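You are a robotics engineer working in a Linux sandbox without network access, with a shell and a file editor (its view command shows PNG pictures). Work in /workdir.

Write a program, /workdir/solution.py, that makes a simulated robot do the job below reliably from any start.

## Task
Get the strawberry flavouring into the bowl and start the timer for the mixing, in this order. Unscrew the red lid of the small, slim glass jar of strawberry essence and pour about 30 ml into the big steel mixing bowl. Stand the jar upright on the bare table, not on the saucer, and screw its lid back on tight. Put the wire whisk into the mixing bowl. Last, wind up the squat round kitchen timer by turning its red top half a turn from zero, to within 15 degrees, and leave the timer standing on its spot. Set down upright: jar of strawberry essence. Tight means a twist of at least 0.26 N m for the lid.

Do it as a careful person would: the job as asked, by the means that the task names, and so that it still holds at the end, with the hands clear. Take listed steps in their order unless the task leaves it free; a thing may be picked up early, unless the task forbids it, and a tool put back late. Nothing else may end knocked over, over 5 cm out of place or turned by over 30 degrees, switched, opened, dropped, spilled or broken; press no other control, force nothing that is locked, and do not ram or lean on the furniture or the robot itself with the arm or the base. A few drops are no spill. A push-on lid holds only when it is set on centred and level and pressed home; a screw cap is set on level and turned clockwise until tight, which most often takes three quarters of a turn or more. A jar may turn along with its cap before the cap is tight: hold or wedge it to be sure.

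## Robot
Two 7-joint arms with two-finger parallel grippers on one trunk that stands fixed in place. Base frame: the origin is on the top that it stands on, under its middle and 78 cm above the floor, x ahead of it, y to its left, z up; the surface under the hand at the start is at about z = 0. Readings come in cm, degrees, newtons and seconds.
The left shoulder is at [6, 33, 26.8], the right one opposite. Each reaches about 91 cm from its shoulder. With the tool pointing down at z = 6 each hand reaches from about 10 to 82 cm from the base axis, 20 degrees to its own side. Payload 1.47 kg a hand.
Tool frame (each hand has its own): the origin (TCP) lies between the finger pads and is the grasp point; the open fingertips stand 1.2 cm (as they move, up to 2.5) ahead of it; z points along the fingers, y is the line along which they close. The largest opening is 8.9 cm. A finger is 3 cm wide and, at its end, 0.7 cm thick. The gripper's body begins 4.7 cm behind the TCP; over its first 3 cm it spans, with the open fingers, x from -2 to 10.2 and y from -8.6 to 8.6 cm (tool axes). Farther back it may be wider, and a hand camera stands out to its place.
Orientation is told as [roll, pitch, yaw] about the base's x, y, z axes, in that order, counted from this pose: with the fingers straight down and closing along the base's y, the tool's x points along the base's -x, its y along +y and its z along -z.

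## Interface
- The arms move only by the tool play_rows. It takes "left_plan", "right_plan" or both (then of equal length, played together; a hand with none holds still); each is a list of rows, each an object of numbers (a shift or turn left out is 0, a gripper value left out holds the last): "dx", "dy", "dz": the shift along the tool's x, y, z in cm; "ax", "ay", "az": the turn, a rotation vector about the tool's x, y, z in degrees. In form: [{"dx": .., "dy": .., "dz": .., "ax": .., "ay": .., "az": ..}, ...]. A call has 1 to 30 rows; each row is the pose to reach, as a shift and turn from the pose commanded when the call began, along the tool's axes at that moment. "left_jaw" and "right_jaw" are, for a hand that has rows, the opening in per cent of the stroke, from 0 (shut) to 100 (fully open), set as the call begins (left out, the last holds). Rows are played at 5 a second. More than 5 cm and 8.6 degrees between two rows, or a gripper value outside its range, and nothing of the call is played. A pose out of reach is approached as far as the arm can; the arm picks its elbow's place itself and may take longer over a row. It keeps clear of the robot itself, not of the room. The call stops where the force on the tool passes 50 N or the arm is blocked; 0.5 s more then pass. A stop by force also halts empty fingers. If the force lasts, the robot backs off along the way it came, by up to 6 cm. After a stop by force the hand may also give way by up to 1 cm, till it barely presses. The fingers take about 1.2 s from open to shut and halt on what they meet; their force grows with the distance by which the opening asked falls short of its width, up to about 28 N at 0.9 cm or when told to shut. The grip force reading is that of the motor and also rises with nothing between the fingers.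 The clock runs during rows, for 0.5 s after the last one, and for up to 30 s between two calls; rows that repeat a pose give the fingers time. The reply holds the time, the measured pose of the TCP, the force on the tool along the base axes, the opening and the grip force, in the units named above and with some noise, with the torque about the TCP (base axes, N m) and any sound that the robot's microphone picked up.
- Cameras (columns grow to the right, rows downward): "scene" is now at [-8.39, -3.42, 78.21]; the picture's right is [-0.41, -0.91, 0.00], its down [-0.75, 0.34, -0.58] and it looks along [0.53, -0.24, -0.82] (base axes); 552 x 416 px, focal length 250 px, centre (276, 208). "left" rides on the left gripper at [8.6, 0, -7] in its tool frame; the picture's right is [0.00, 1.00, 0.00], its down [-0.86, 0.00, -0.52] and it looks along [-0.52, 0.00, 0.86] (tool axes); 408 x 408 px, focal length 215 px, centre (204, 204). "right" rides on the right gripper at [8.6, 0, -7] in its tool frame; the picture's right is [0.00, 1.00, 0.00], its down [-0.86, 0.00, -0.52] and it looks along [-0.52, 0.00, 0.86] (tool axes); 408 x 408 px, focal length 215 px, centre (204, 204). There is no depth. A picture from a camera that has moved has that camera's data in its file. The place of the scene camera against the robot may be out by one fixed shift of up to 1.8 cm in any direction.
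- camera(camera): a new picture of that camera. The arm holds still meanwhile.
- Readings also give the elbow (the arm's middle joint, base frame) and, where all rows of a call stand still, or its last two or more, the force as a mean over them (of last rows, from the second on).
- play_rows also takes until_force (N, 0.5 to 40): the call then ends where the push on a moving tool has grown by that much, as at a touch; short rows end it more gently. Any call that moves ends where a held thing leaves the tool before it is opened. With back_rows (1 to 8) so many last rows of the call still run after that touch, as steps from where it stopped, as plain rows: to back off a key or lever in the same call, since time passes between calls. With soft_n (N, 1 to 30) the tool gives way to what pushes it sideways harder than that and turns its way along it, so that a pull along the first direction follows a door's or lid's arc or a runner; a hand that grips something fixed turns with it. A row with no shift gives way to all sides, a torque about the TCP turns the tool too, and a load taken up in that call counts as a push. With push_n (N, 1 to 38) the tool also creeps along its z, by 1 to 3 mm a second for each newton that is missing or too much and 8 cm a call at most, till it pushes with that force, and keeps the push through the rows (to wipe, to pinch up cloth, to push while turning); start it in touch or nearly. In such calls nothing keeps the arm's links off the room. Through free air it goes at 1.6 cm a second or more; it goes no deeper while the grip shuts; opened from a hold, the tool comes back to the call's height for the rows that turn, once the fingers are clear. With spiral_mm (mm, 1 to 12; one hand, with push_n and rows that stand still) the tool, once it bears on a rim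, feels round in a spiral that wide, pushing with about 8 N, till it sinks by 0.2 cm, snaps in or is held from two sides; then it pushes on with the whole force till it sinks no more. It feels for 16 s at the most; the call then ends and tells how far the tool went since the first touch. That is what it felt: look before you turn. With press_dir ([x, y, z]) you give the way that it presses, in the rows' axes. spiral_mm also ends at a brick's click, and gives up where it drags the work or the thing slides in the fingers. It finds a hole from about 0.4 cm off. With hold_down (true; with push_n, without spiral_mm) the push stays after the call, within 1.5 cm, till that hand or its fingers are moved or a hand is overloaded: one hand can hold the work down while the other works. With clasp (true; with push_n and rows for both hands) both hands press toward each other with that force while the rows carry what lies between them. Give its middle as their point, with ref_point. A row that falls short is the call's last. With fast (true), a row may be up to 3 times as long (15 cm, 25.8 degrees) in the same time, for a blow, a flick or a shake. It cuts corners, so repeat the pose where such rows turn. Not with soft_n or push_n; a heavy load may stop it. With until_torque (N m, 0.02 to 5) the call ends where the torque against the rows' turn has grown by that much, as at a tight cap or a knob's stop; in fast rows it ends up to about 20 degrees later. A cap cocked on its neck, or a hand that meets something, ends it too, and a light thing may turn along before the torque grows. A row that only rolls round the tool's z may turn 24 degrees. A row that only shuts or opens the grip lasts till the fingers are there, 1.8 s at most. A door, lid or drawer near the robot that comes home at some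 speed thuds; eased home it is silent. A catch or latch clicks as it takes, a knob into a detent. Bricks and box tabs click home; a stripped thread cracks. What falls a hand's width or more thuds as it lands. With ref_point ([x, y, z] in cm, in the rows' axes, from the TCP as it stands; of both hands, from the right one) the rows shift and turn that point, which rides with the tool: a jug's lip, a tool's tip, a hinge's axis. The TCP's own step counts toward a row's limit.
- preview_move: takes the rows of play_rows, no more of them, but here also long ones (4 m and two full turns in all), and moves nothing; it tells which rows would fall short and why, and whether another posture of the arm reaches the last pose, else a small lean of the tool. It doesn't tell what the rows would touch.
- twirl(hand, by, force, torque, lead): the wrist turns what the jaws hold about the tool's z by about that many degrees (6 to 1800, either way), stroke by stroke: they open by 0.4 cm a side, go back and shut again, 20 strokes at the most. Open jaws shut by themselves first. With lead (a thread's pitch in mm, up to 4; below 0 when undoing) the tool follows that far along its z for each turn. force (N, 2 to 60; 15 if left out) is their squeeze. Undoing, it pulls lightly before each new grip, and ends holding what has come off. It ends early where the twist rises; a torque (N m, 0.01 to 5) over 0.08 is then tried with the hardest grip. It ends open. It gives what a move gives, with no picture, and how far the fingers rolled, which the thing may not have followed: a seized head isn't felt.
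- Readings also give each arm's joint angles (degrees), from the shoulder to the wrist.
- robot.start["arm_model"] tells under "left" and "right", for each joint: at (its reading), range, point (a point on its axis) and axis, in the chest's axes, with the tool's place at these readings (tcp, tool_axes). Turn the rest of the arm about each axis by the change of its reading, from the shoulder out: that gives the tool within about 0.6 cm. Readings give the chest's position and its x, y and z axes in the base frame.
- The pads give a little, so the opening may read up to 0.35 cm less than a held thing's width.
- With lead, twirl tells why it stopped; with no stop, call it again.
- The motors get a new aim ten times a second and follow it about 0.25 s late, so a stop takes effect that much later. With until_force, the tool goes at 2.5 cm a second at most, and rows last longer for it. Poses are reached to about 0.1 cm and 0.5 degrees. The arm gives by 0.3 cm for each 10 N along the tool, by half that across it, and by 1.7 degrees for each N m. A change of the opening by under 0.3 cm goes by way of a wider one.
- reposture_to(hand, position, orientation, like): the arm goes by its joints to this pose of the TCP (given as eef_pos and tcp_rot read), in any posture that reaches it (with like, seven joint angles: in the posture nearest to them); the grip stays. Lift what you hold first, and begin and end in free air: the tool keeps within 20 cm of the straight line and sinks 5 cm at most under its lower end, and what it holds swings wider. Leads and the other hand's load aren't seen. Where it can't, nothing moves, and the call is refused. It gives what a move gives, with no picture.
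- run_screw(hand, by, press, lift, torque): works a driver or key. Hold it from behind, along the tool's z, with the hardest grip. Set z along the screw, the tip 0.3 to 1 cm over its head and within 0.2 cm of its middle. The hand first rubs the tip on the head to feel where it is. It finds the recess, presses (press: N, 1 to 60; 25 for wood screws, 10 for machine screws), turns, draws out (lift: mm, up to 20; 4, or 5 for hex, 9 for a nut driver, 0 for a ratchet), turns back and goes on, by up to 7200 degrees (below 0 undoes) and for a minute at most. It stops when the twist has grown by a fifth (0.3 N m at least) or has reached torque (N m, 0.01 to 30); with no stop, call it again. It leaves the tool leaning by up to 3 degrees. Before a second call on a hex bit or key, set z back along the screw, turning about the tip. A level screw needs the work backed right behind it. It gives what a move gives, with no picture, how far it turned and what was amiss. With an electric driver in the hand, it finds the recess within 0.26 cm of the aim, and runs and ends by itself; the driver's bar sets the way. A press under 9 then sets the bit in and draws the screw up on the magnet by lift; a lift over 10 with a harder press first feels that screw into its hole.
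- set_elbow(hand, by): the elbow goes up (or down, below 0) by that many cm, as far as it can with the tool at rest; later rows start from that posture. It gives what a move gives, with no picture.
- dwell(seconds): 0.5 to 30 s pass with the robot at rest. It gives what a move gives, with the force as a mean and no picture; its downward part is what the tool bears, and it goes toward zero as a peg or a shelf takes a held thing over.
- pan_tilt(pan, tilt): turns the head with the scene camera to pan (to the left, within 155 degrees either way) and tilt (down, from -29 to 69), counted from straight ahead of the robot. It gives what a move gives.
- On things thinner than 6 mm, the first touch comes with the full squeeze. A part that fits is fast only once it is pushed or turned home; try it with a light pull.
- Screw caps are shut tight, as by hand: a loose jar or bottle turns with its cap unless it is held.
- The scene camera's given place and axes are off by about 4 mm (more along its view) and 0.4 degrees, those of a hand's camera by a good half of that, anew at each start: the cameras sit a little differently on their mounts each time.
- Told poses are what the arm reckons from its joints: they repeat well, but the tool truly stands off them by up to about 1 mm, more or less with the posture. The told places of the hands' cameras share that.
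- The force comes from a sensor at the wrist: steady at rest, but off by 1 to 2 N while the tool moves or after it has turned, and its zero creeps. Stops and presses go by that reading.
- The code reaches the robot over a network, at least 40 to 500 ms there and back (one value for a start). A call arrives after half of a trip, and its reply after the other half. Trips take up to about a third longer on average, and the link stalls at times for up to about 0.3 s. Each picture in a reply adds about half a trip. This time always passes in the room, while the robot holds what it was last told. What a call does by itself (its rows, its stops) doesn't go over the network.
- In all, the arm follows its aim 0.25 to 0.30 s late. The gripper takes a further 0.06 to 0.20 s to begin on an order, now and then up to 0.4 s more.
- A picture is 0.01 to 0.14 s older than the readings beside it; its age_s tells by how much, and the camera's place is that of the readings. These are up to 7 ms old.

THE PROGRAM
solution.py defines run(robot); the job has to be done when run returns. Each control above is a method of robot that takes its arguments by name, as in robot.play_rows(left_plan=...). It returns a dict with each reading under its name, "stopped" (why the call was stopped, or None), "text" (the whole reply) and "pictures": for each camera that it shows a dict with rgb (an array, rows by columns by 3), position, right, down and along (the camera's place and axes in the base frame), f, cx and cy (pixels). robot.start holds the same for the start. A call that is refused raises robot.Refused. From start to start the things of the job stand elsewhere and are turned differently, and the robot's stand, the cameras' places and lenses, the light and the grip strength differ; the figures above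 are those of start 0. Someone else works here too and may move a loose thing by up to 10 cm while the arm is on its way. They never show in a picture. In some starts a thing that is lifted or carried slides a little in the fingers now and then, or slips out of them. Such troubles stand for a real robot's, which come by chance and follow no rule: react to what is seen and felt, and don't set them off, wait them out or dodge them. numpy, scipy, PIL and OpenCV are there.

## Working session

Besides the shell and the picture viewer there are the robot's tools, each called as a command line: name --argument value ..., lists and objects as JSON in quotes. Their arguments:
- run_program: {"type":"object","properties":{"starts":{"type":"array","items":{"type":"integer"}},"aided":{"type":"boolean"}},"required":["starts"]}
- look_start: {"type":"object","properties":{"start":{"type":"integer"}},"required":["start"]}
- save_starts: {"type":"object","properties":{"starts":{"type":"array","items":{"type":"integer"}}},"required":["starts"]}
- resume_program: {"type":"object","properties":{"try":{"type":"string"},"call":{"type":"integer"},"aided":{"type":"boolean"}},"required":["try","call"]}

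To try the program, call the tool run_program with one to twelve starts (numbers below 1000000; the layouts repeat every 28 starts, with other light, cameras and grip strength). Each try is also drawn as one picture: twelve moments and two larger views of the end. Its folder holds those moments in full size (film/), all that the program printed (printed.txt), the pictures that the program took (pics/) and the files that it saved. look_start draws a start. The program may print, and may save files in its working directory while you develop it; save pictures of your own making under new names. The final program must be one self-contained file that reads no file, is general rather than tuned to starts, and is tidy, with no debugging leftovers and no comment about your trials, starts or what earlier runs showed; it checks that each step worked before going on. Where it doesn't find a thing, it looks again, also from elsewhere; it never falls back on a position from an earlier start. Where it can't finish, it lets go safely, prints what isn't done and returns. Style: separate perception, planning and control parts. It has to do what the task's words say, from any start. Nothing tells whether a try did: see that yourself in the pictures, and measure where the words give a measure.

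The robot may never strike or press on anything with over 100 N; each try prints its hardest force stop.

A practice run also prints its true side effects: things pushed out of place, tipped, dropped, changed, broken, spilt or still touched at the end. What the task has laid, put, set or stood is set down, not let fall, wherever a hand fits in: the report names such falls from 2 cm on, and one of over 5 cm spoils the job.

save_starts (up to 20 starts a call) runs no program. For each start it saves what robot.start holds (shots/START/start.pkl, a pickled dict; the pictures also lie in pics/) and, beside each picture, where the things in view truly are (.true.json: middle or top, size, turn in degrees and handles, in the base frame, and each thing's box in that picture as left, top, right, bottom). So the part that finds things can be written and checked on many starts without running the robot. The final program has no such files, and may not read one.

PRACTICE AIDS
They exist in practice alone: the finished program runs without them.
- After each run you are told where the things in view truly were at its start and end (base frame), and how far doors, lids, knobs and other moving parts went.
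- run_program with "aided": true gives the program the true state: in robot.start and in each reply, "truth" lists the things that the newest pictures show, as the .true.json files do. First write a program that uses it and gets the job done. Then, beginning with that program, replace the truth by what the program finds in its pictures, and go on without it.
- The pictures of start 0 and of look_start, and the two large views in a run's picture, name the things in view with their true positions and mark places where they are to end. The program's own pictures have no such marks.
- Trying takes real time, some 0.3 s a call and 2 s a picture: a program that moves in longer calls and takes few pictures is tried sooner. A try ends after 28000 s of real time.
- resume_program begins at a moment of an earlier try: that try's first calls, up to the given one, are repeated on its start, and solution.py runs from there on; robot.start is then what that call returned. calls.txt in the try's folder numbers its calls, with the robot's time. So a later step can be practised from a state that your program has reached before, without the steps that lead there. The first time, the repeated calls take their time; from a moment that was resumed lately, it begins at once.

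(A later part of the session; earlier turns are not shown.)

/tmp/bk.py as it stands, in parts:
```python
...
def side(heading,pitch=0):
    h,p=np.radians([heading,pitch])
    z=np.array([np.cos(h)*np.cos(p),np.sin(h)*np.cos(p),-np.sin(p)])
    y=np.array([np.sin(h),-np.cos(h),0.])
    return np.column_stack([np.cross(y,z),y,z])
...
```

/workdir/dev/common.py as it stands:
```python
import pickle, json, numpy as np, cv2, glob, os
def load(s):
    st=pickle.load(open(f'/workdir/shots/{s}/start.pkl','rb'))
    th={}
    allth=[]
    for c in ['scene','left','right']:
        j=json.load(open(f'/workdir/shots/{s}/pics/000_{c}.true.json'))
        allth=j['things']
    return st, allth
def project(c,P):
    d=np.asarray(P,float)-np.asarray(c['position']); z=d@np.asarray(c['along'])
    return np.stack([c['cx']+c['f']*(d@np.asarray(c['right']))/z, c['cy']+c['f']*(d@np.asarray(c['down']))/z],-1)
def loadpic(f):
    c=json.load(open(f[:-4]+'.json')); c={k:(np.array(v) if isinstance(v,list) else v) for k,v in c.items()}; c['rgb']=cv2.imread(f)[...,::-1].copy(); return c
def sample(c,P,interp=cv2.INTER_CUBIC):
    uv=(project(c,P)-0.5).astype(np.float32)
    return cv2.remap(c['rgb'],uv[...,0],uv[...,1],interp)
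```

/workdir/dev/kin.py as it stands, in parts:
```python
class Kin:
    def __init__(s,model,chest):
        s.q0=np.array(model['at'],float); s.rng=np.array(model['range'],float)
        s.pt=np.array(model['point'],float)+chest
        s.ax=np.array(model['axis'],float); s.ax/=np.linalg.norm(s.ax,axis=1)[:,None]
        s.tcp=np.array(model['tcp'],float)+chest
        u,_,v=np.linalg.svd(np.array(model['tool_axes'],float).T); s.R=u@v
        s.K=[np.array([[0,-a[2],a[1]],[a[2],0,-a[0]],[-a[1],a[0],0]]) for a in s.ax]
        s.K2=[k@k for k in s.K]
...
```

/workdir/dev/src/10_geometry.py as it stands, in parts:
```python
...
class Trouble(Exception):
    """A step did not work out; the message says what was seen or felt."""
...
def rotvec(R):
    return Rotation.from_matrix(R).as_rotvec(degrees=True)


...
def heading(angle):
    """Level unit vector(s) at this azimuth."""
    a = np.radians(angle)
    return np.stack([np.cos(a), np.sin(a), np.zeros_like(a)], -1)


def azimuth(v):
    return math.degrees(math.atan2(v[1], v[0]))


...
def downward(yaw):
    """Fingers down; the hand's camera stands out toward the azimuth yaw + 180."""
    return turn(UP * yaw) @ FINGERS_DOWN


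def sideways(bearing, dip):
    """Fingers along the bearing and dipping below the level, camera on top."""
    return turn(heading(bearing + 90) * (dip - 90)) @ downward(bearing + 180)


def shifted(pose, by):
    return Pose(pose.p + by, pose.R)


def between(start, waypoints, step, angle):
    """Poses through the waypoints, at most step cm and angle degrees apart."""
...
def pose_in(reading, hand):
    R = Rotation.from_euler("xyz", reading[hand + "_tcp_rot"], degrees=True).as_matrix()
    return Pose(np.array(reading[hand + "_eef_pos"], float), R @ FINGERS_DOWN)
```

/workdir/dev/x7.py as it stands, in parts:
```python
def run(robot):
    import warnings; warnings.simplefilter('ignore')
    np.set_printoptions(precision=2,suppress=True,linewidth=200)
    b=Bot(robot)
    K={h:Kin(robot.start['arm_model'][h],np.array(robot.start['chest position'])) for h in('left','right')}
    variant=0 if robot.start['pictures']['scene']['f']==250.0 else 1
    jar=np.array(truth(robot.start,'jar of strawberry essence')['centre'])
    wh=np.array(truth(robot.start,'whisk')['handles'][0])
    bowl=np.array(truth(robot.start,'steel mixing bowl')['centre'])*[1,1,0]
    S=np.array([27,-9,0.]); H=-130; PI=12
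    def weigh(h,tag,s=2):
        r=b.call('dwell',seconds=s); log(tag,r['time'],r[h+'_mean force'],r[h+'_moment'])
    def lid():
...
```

```bash
cd /workdir/dev/src
cat > 20_body.py <<'E'
# ---------------------------------------------------------------- the robot's body

HANDS = ("left", "right")
FULL_OPENING = 8.88


def finger_reach(opening):
    """How far the fingertips stand ahead of the TCP."""
    return float(np.interp(opening, [2.2, 4.4, 6.2, FULL_OPENING], [2.5, 2.38, 2.05, 1.2]))


def hand_balls(opening):
    """The hand as balls (x, y, z, radius) in the tool frame."""
    tip, half = finger_reach(opening), opening / 2
    balls = [(8.85, 0, -7.5, 1.8), (6, 0, -9, 1.3), (0, 0, -7, 2.6)]
    for s in (-1, 1):
        balls += [(x, s * (half + 0.45), tip - z, 0.8) for x in (-0.8, 0.8) for z in (0.7, 2, 3.3)]
        balls += [(0, s * (half + 1.3), tip - 4.7, 1.5), (0, s * (half + 2.6), -4.6, 1.6),
                  (0, s * 3.2, -7, 2.6), (0, s * 1.5, -10, 3.7)]
    balls += [(0, 0, -z, 4.3) for z in range(13, 27, 3)]
    return np.array(balls, float)


def placed(balls, pose):
    return np.column_stack([balls[:, :3] @ pose.R.T + pose.p, balls[:, 3]])


def rod(a, b, radius):
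    n = 2 + int(norm(np.subtract(b, a)) / (0.6 * radius))
    return np.column_stack([np.linspace(a, b, n), np.full(n, radius)])


def ball_gap(a, b):
    return (norm(a[:, None, :3] - b[None, :, :3], axis=-1) - a[:, None, 3] - b[None, :, 3]).min()


class Linkage:
    """Forward and inverse kinematics of one arm."""

    def __init__(self, start, hand):
        model, chest = start["arm_model"][hand], np.array(start["chest position"], float)
        self.told = np.array(model["at"], float)
        self.low, self.high = np.array(model["range"], float).T
        self.points = np.array(model["point"], float) + chest
        self.axes = np.array(model["axis"], float)
        self.axes /= norm(self.axes, axis=1)[:, None]
        self.skews = [np.cross(np.eye(3), axis) for axis in self.axes]
        u, _, v = np.linalg.svd(np.array(model["tool_axes"], float).T)
        self.tool = Pose(np.array(model["tcp"], float) + chest, u @ v)
        self.shoulder = self.points[0]

    def forward(self, q):
        """The tool's pose, and a point and the axis of each joint."""
        R, t, points, axes = np.eye(3), np.zeros(3), np.empty((7, 3)), np.empty((7, 3))
        for i, (a, k) in enumerate(zip(np.radians(q - self.told), self.skews)):
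            points[i], axes[i] = R @ self.points[i] + t, R @ self.axes[i]
            R = R + R @ k @ (math.sin(a) * np.eye(3) + (1 - math.cos(a)) * k)
            t = points[i] - R @ self.points[i]
        return Pose(R @ self.tool.p + t, R @ self.tool.R), points, axes

    def solve(self, pose, q, easy=False, margin=8.0):
        """Joint angles near q for a pose, or None; with easy, the elbow is drawn upward."""
        q = np.array(q, float)
        for k in range(45):
            tool, points, axes = self.forward(q)
            error = np.r_[pose.p - tool.p, 20 * np.radians(rotvec(pose.R @ tool.R.T))]
            size, easing = norm(error), easy and k < 15
            if size < 0.05 and not easing:
                return q
            J = np.vstack([np.cross(axes, tool.p - points).T, 20 * axes.T])
            inverse = J.T @ np.linalg.inv(J @ J.T + np.eye(6))
            step = np.degrees(inverse @ error) * min(1.0, 10 / max(size, 1e-9))
            if easing:
                step -= (np.eye(7) - inverse @ J)[:, 2] * 0.6 * q[2]
            q = np.clip(q + step, self.low + margin, self.high - margin)
        return None

    def follow(self, poses, q, margin=8.0):
        """Joint angles along a path, or None where the arm cannot keep to it."""
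        track = []
        for pose in poses:
            onward = self.solve(pose, q, margin=margin)
            if onward is None or np.abs(onward - q).max() > 50:
                return None
            track.append(q := onward)
        return track

    def postures(self, pose):
        """Elbow-up postures for a pose, those with the most play in the wrist first."""
        wrist = pose.p - 25 * pose.R[:, 2] - self.shoulder
        swing = azimuth(wrist) * self.axes[0, 2]
        lean = np.cross(wrist / norm(wrist), pose.R[:, 2])[2] * self.axes[0, 2]
        found = []
        for roll in (-120, 0, 120):
            q = self.solve(pose, [swing, 0, 0, 120, -80 * lean, 65, roll], easy=True)
            if q is not None and all(np.abs(q - other).max() > 30 for other in found):
                found.append(q)
        return sorted(found, key=lambda q: abs(q[4]) + abs(q[6]) + abs(q[2]))

    def balls(self, q, opening):
        """The moving part of the arm as balls in the base frame."""
        tool, points, axes = self.forward(q)
        wrist, ahead = points[4], tool.R[:, 2]
        forearm = wrist + axes[4] * ((points[3] - wrist) @ axes[4])
        return np.vstack([placed(hand_balls(opening), tool), rod(tool.p - 25 * ahead, wrist, 4.8),
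                          rod(wrist, forearm, 5.2), rod(forearm, points[3], 6.0),
                          rod(points[3], points[1] + 0.4 * (points[2] - points[1]), 7.0)])

    def column(self):
        return np.vstack([rod(at(self.shoulder, 0), at(self.shoulder, 18), 6.5), [[*self.shoulder, 9.0]]])


def trunk_balls():
    return np.vstack([rod([-4, 0, 0], [-4, 0, 8], 7.0), rod([-4, 0, 8], [-6, 0, 62], 4.0)])


E
cat > /workdir/dev/ds.py <<'E'
import sys,glob,json,os,pickle,numpy as np,cv2
sys.path.insert(0,'/workdir/dev')
from common import load,loadpic
def src(upto='99'):
    g={}
    code=''.join(open(f).read() for f in sorted(glob.glob('/workdir/dev/src/*.py')) if os.path.basename(f)[:2]<=upto)
    open('/tmp/sol_src.py','w').write(code)
    sys.path.insert(0,'/tmp'); import importlib, sol_src; return importlib.reload(sol_src)
def shots(d):
    """list of (tag, cam, picture, state), truth dict for a try folder with index.json"""
    idx=json.load(open(d+'/index.json')); s=int(d.split('start')[-1])
    fs=[f for f in sorted(glob.glob(d+'/pics/*.png')) if not os.path.basename(f).startswith('000')]
    T={}
    out=[]
    for e,f in zip(idx,fs):
        assert e['cam'] in f
        for t in e['truth'] or []:
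            if t['name']!='lid' or t['centre'][2]<15: T[t['name']]=t
        out.append((e['tag'],e['cam'],loadpic(f),e['state']))
    return out,T
E
cat > /tmp/a.py <<'E'
import sys; sys.path.insert(0,'/workdir/dev')
from ds import *
S=src('29'); np.set_printoptions(precision=1,suppress=True,linewidth=200)
st,th=load(33); L={h:S.Linkage(st,h) for h in S.HANDS}
sh,T=shots('/workdir/runs/010_start33')
ims=[]
def draw(c,state):
    B=np.vstack([S.trunk_balls()]+[L[h].balls(np.array(state[h+'_joint angles']),state[h+'_gripper_width']) for h in L]+[L[h].column() for h in L])
    H,W=c['rgb'].shape[:2]; v,u=np.mgrid[:H,:W]+.5
    r=np.array(c['along'])+((u-c['cx'])/c['f'])[...,None]*np.array(c['right'])+((v-c['cy'])/c['f'])[...,None]*np.array(c['down']); r/=np.linalg.norm(r,axis=-1,keepdims=True)
    m=np.zeros((H,W),bool)
    for b in B:
        d=b[:3]-c['position']; n=np.linalg.norm(d)
        if n>b[3]+2.5: m|=r@d>np.sqrt(n*n-b[3]**2)
    im=c['rgb'][...,::-1].copy(); im[m]=im[m]*0.7+np.array([0,70,0]); ims.append(cv2.copyMakeBorder(im,0,416-H,0,552-W,0))
draw(st['pictures']['scene'],st); draw(sh[2][2],sh[2][3]); draw(sh[0][2],sh[0][3]); draw(sh[3][2],sh[3][3])
cv2.imwrite('/tmp/m.png',np.vstack([np.hstack(ims[:2]),np.hstack(ims[2:])]))
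import time
for h,p in [('left',S.Pose(np.array([27.5,-8.3,5]),S.sideways(-130,12))),('left',S.Pose(np.array([47,-17,20]),S.sideways(-75,12))),('right',S.Pose(np.array([27,-9,11.]),S.downward(20))),('right',S.Pose(np.array([27,-9,11.]),S.downward(-140))),('left',S.Pose(np.array([45,11,3.]),S.sideways(0,60)))]:
    t=time.time(); print(h,L[h].postures(p),round(time.time()-t,3))
sys.path.insert(0,'/tmp'); import bk; print(np.abs(bk.side(-130,12)-S.sideways(-130,12)).max())
E
python /tmp/a.py
```

```text
Traceback (most recent call last):
  File "/tmp/a.py", line 16, in <module>
    draw(st['pictures']['scene'],st); draw(sh[2][2],sh[2][3]); draw(sh[0][2],sh[0][3]); draw(sh[3][2],sh[3][3])
                                      ~~~~^^^^^^^^^^^^^^^^^^^
  File "/tmp/a.py", line 8, in draw
    B=np.vstack([S.trunk_balls()]+[L[h].balls(np.array(state[h+'_joint angles']),state[h+'_gripper_width']) for h in L]+[L[h].column() for h in L])
                                                       ~~~~~^^^^^^^^^^^^^^^^^^^
KeyError: 'left_joint angles'
```

View /tmp/m.png

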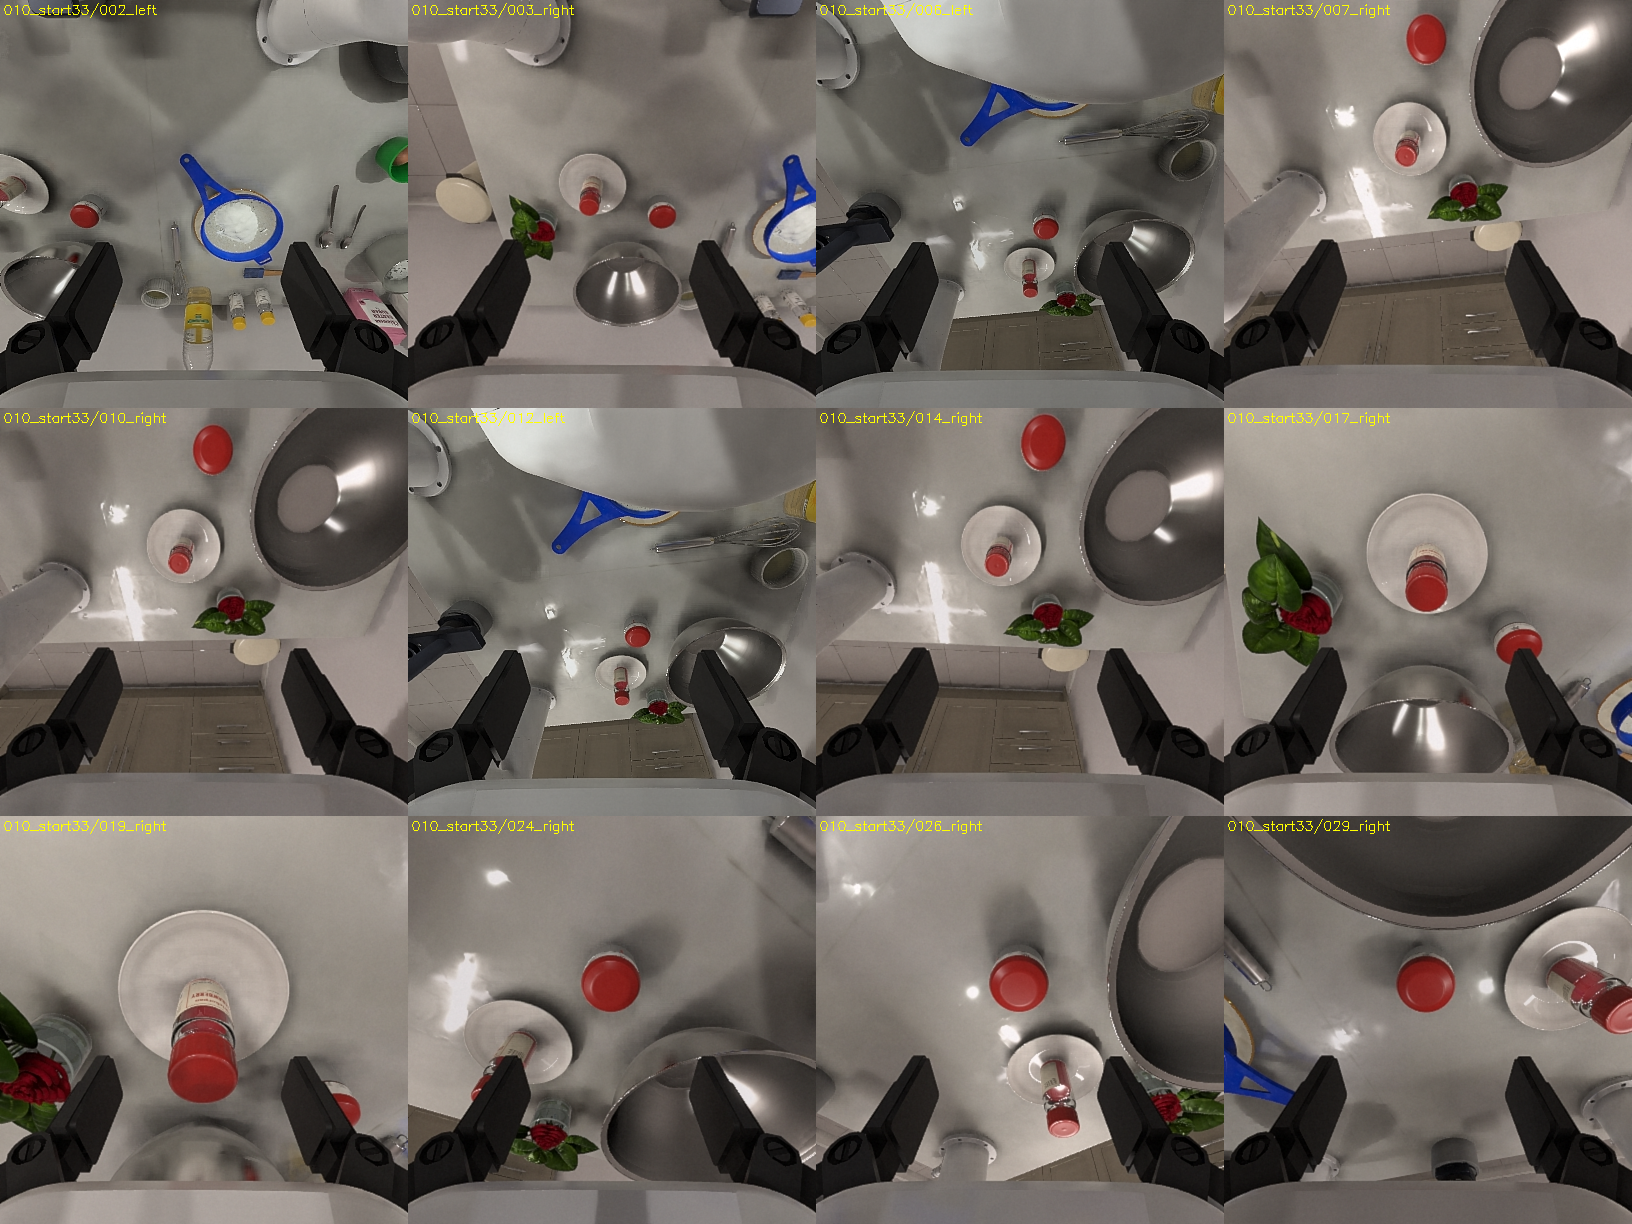

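```bash
cd /workdir; sed -i "s/^draw(st\['pictures'\]\['scene'\].*/draw(st['pictures']['scene'],st); draw(st['pictures']['left'],st); st2,_=load(15); draw(st2['pictures']['scene'],st2); draw(st2['pictures']['right'],st2); print(sh[0][3], st2['right_eef_pos'])/" /tmp/a.py; rm /tmp/m.png; python /tmp/a.py
```

```text
{'stopped': None, 'taken': ''} [37.3, -39.0, 38.49]
left [array([ 143.9,  -86.9, -114.2,  129.5,   -4.8,   34.3, -108.8]), array([  32.3,   37.5,    0.9,  123. ,   79.2,   80.5, -160.3])] 0.016
left [array([ 33.9,  39.8,  -0.1, 115.4, -47.9, -60.2,  18.6]), array([  42. ,   19.5,    0.6,  120.1,  133.2,   46. , -151.2]), array([ -24.5,   81.3,   80.5,  105.9, -167. ,    5. ,   84. ])] 0.013
right [array([  48.8,  -18.1,   -0. ,  156.8,   -0. ,   41.3, -151.2])] 0.015
right [array([ 48.5, -18.2,   0.3, 156.8,   0.2,  41.3,   8.7])] 0.009
left [array([ 51. ,  23.2,   0.2, 139.2,  84.4, -23.1, -36.9]), array([ 27.7,  14. ,  -0.5, 140.6, -97.3,  13.3, 121.6]), array([ 90.9,  31.6, -66.5, 142.1, -77.8, -12.5, 115. ])] 0.009
2.220446049250313e-16
```

View /tmp/m.png

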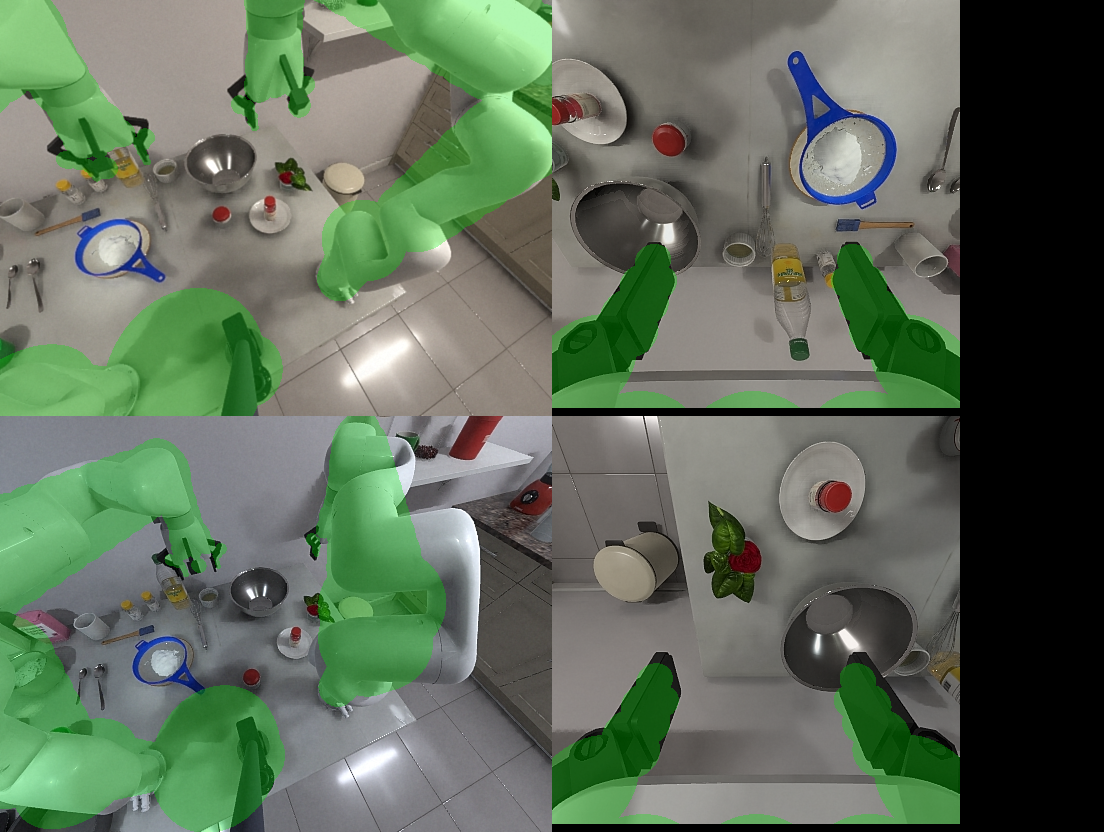

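```bash
cd /workdir/dev/src
python - <<'E'
s=open('20_body.py').read()
a=s.index('    def postures(self'); b=s.index('    def balls(self')
s=s[:a]+'''    def postures(self, pose):
        """Elbow-up postures for a pose, those with the most play in the wrist first."""
        reach = pose.p - 25 * pose.R[:, 2] - self.shoulder
        swing = azimuth(reach) * self.axes[0, 2]
        across = np.cross(heading(azimuth(reach)), pose.R[:, 2])[2] * self.axes[0, 2]
        found = []
        for roll in (-120, 0, 120):
            q = self.solve(pose, [swing, 0, 0, 120, 90 * across, 65, roll], easy=True)
            sound = q is not None and abs(q[2]) < 45 and q[5] > 10 and abs(q[0] - swing) < 60
            if sound and all(np.abs(q - other).max() > 30 for other in found):
                found.append(q)
        return sorted(found, key=lambda q: abs(q[4]) + abs(q[6]))

'''+s[b:]
open('20_body.py','w').write(s)
E
cat > 60_arm.py <<'E'
# ---------------------------------------------------------------- control: arms


class Arm:
    """One arm. Poses are absolute; aim is the pose that was last commanded."""

    def __init__(self, rig, hand):
        self.rig, self.hand = rig, hand
        self.linkage = Linkage(rig.robot.start, hand)
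        self.aim = self.pose

    @property
    def pose(self):
        return pose_in(self.rig.reading, self.hand)

    @property
    def joints(self):
        return np.array(self.rig.reading[self.hand + "_joint angles"], float)

    @property
    def opening(self):
        return self.rig.reading[self.hand + "_gripper_width"]

    @property
    def lift(self):
        """Upward force on the tool, as a mean where the call gives one."""
        reading = self.rig.reading
        return (reading.get(self.hand + "_mean force") or reading[self.hand + "_wrist_force"])[2]

    @property
    def twist(self):
        """Counter-clockwise torque on the tool about the vertical."""
        return self.rig.reading[self.hand + "_moment"][2]

    def balls(self):
        return self.linkage.balls(self.joints, self.opening)

    def off(self, pose):
        """How far the tool is from a pose, in cm and degrees."""
        now = self.pose
        return norm(now.p - pose.p), norm(rotvec(now.R.T @ pose.R))

    def play(self, poses, opening=None, **options):
        """Plays the poses as rows and tells why they were stopped, or None."""
        if opening is not None:
            options[self.hand + "_jaw"] = min(100.0, 100.0 * opening / FULL_OPENING)
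        for first in range(0, len(poses), 30):
            part, (p, R) = poses[first:first + 30], self.aim
            rows = [dict(zip(("dx", "dy", "dz", "ax", "ay", "az"),
                             np.r_[R.T @ (pose.p - p), rotvec(R.T @ pose.R)].tolist())) for pose in part]
            stopped = self.rig.call("play_rows", **{self.hand + "_plan": rows}, **options)
            if stopped:
                return stopped
            self.aim = part[-1]
            distance, angle = self.off(self.aim)
            if distance > 1.0 or angle > 4 or "push_n" in options:
                self.aim = self.pose
                if "push_n" not in options:
                    return f"{distance:.1f} cm and {angle:.0f} degrees short"
        return None

    def attempt(self, *waypoints, step=3.0, angle=7.0, rest=0, **options):
        poses = between(self.aim, waypoints, step, angle)
        return self.play(poses + poses[-1:] * rest, **options)

    def move(self, *waypoints, **options):
        stopped = self.attempt(*waypoints, **options)
        if stopped:
            raise Trouble(f"the {self.hand} hand did not get to its place ({stopped})")

    def settle(self, pose, **options):
        """Goes to a pose in free air and takes out what is left of the error."""
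        self.move(pose, rest=2, **options)
        distance, angle = self.off(pose)
        if distance > 0.05 or angle > 0.4:
            self.aim = self.pose
            self.move(pose, rest=1)

    def feel_down(self, depth, force=3.0):
        """Sinks by up to depth cm and tells whether it touched."""
        return self.attempt(shifted(self.aim, -depth * UP), step=0.2, until_force=force) is not None

    def set_fingers(self, opening):
        self.play([self.aim], opening=opening)

    def grip(self, width):
        """Shuts the fingers and tells whether a thing of this width is between them."""
        self.set_fingers(0.0)
        return self.holds(width)

    def holds(self, width):
        return width - 0.45 < self.opening < width + 0.3

    def rise(self):
        """Goes up to the travelling height, drawing in where the reach asks for it."""
        if self.aim.p[2] < TRAVEL_HEIGHT - 2:
            clear = Pose(at(self.aim.p, max(self.aim.p[2], HOVER_HEIGHT)), self.aim.R)
            self.move(clear, doorway(self.linkage, clear), step=4.0)

    def fly(self, pose, posture=None, opening=FULL_OPENING):
        """Takes the empty hand over everything on the table to a pose above it."""
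        entry = doorway(self.linkage, pose)
        if posture is None:
            posture = next(iter(self.linkage.postures(entry)), None)
        if posture is None:
            raise Trouble(f"the {self.hand} arm cannot reach {np.round(pose.p)}")
        self.rise()
        like = self.linkage.solve(entry, posture)
        angles = Rotation.from_matrix(entry.R @ FINGERS_DOWN).as_euler("xyz", degrees=True)
        self.rig.call("reposture_to", hand=self.hand, position=entry.p.tolist(), orientation=angles.tolist(),
                      like=(posture if like is None else like).tolist())
        self.aim = self.pose
        self.move(pose, step=4.0, rest=1, opening=opening)

    def look(self):
        return self.rig.look(self.hand)


class Rig:
    """The robot with its newest reading."""

    def __init__(self, robot):
        self.robot, self.reading = robot, robot.start
        self.arms = {hand: Arm(self, hand) for hand in HANDS}

    def call(self, name, **arguments):
        try:
            self.reading = getattr(self.robot, name)(**arguments)
        except self.robot.Refused as refusal:
            raise Trouble(f"{name} was refused ({refusal})") from refusal
        if self.reading["stopped"]:
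            for arm in self.arms.values():
                arm.aim = arm.pose
        return self.reading["stopped"]

    def view(self, picture):
        arms = self.arms.values()
        return View(picture, np.vstack([arm.balls() for arm in arms] + [arm.linkage.column() for arm in arms]))

    def look(self, camera):
        return self.view(self.robot.camera(camera=camera)["pictures"][camera])


E
cat > 50_plan0.py <<'E'
# ---------------------------------------------------------------- planning

TRAVEL_HEIGHT = 34.0
HOVER_HEIGHT = 21.0


def doorway(linkage, pose):
    """The pose at travelling height from which a low pose is entered."""
    p = at(pose.p, max(pose.p[2], TRAVEL_HEIGHT))
    wrist = p - 25 * pose.R[:, 2] - linkage.shoulder
    excess = math.hypot(wrist[0], wrist[1]) - math.sqrt(max(62.0 ** 2 - wrist[2] ** 2, 0.0))
    return Pose(p - heading(azimuth(wrist)) * max(excess, 0.0), pose.R)


E
cat > 30_view.py <<'E'
class View:
    def __init__(self, picture, balls): self.picture=picture; self.balls=balls
E
cd /workdir; cat > dev/c2.py <<'E'
import json
def run(robot):
    rig=Rig(robot); L,R=rig.arms['left'],rig.arms['right']; T={}; f=open('log.txt','w')
    def note(r):
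        for t in r.get('truth',[]):
            if t['name']!='lid' or t['centre'][2]<15: T[t['name']]=t
    note(robot.start); idx=[]
    def pic(c,tag):
        r=robot.camera(camera=c); note(r); idx.append(dict(tag=tag,cam=c,truth=r.get('truth'),state={k:v for k,v in rig.reading.items() if k not in('pictures','truth','text','arm_model')})); json.dump(idx,open('index.json','w'))
        print(tag,c,rig.reading['time'],rig.reading.get(c+'_eef_pos'),rig.reading.get(c+'_joint angles'),file=f,flush=True)
    P=lambda x,y,z,yaw: Pose(np.array([x,y,z],float),downward(yaw))
    L.fly(P(22,20,38,0)); R.fly(P(22,-20,38,0)); pic('left','A'); pic('right','A'); pic('scene','A')
    L.fly(P(48,16,40,160)); R.fly(P(50,-20,40,-160)); pic('left','B'); pic('right','B')
    jar=np.array(T['jar of strawberry essence']['centre']); tm=np.array(T['dial']['centre']); bowl=np.array(T['steel mixing bowl']['centre']); wh=np.array(T['whisk']['handles'][0])
    R.fly(P(jar[0],jar[1],21,-70)); pic('right','jar1')
    R.settle(P(jar[0],jar[1],21,20)); pic('right','jar2')
    R.settle(P(jar[0],jar[1],11.9,20)); pic('right','jar3')
    R.fly(P(24,-38,36,-60))
    L.fly(P(wh[0],wh[1],21,0)); pic('left','whisk1')
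    L.fly(Pose(np.array([wh[0],wh[1],21.]),sideways(0,75))); pic('left','whisk2')
    if np.hypot(tm[0]-6,tm[1]+33)<24: A,sg=L,1
    else: A,sg=R,-1; L.fly(P(24,38,36,60))
    for k,yaw in enumerate((20,140,260)):
        y=azimuth(tm-A.linkage.shoulder)+sg*(yaw+20)
        p=Pose(at(tm,17)-heading(y)*6,downward(y))
        try:
            if k==0: A.fly(p)
            else: A.move(p,rest=1)
            pic(A.hand,'timer%d'%k)
        except Trouble as e: print(e,rig.reading['text'][-300:],file=f,flush=True)
    A.rise()
E
cat dev/src/*.py dev/c2.py > solution.py; python -c "import ast;ast.parse(open('solution.py').read())"
cat > /tmp/a.py <<'E'
import sys; sys.path.insert(0,'/workdir/dev')
from ds import *
S=src('59'); np.set_printoptions(precision=1,suppress=True,linewidth=200)
st,th=load(33); L={h:S.Linkage(st,h) for h in S.HANDS}
for h,p in [('left',S.Pose(np.array([27.5,-8.3,5]),S.sideways(-130,12))),('left',S.Pose(np.array([27.5,-8.3,34]),S.sideways(-130,12))),('left',S.Pose(np.array([27.5,-8.3,34]),S.sideways(-170,12))),('left',S.Pose(np.array([47,-17,20]),S.sideways(-75,12))),('right',S.Pose(np.array([27,-9,11.]),S.downward(20))),('left',S.Pose(np.array([45,11,34.]),S.sideways(0,75))),('left',S.Pose(np.array([45,11,3.]),S.sideways(0,75))),('right',S.Pose(np.array([45,11,3.]),S.sideways(0,75)))]:
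    print(h,L[h].postures(p))
E
python /tmp/a.py
```

```text
left [array([  33.1,   37.5,    0. ,  123. ,   79.5,   81. , -160.4])]
left [array([  31.6,   -1.5,    0. ,  125.6,   75.4,   90.1, -125.1])]
left [array([  35.9,   29.2,    0. ,   83.7,   57. ,  123.1, -127.8])]
left [array([  42.5,   19.5,    0. ,  120.1,  133.2,   46.1, -151.1])]
right [array([  48.8,  -18.1,   -0. ,  156.8,   -0. ,   41.3, -151.2])]
left [array([ 32.4, -16.3,   0.7, 119.3,  -8.8,  64.6,  36. ])]
left [array([ 30.5,  13.4,  -2.3, 143. , -32.2,  12.3,  59.2])]
right [array([ 51.3,  33.2,  -0.7, 108.9, -22.7,  30.2,  69.8])]
```

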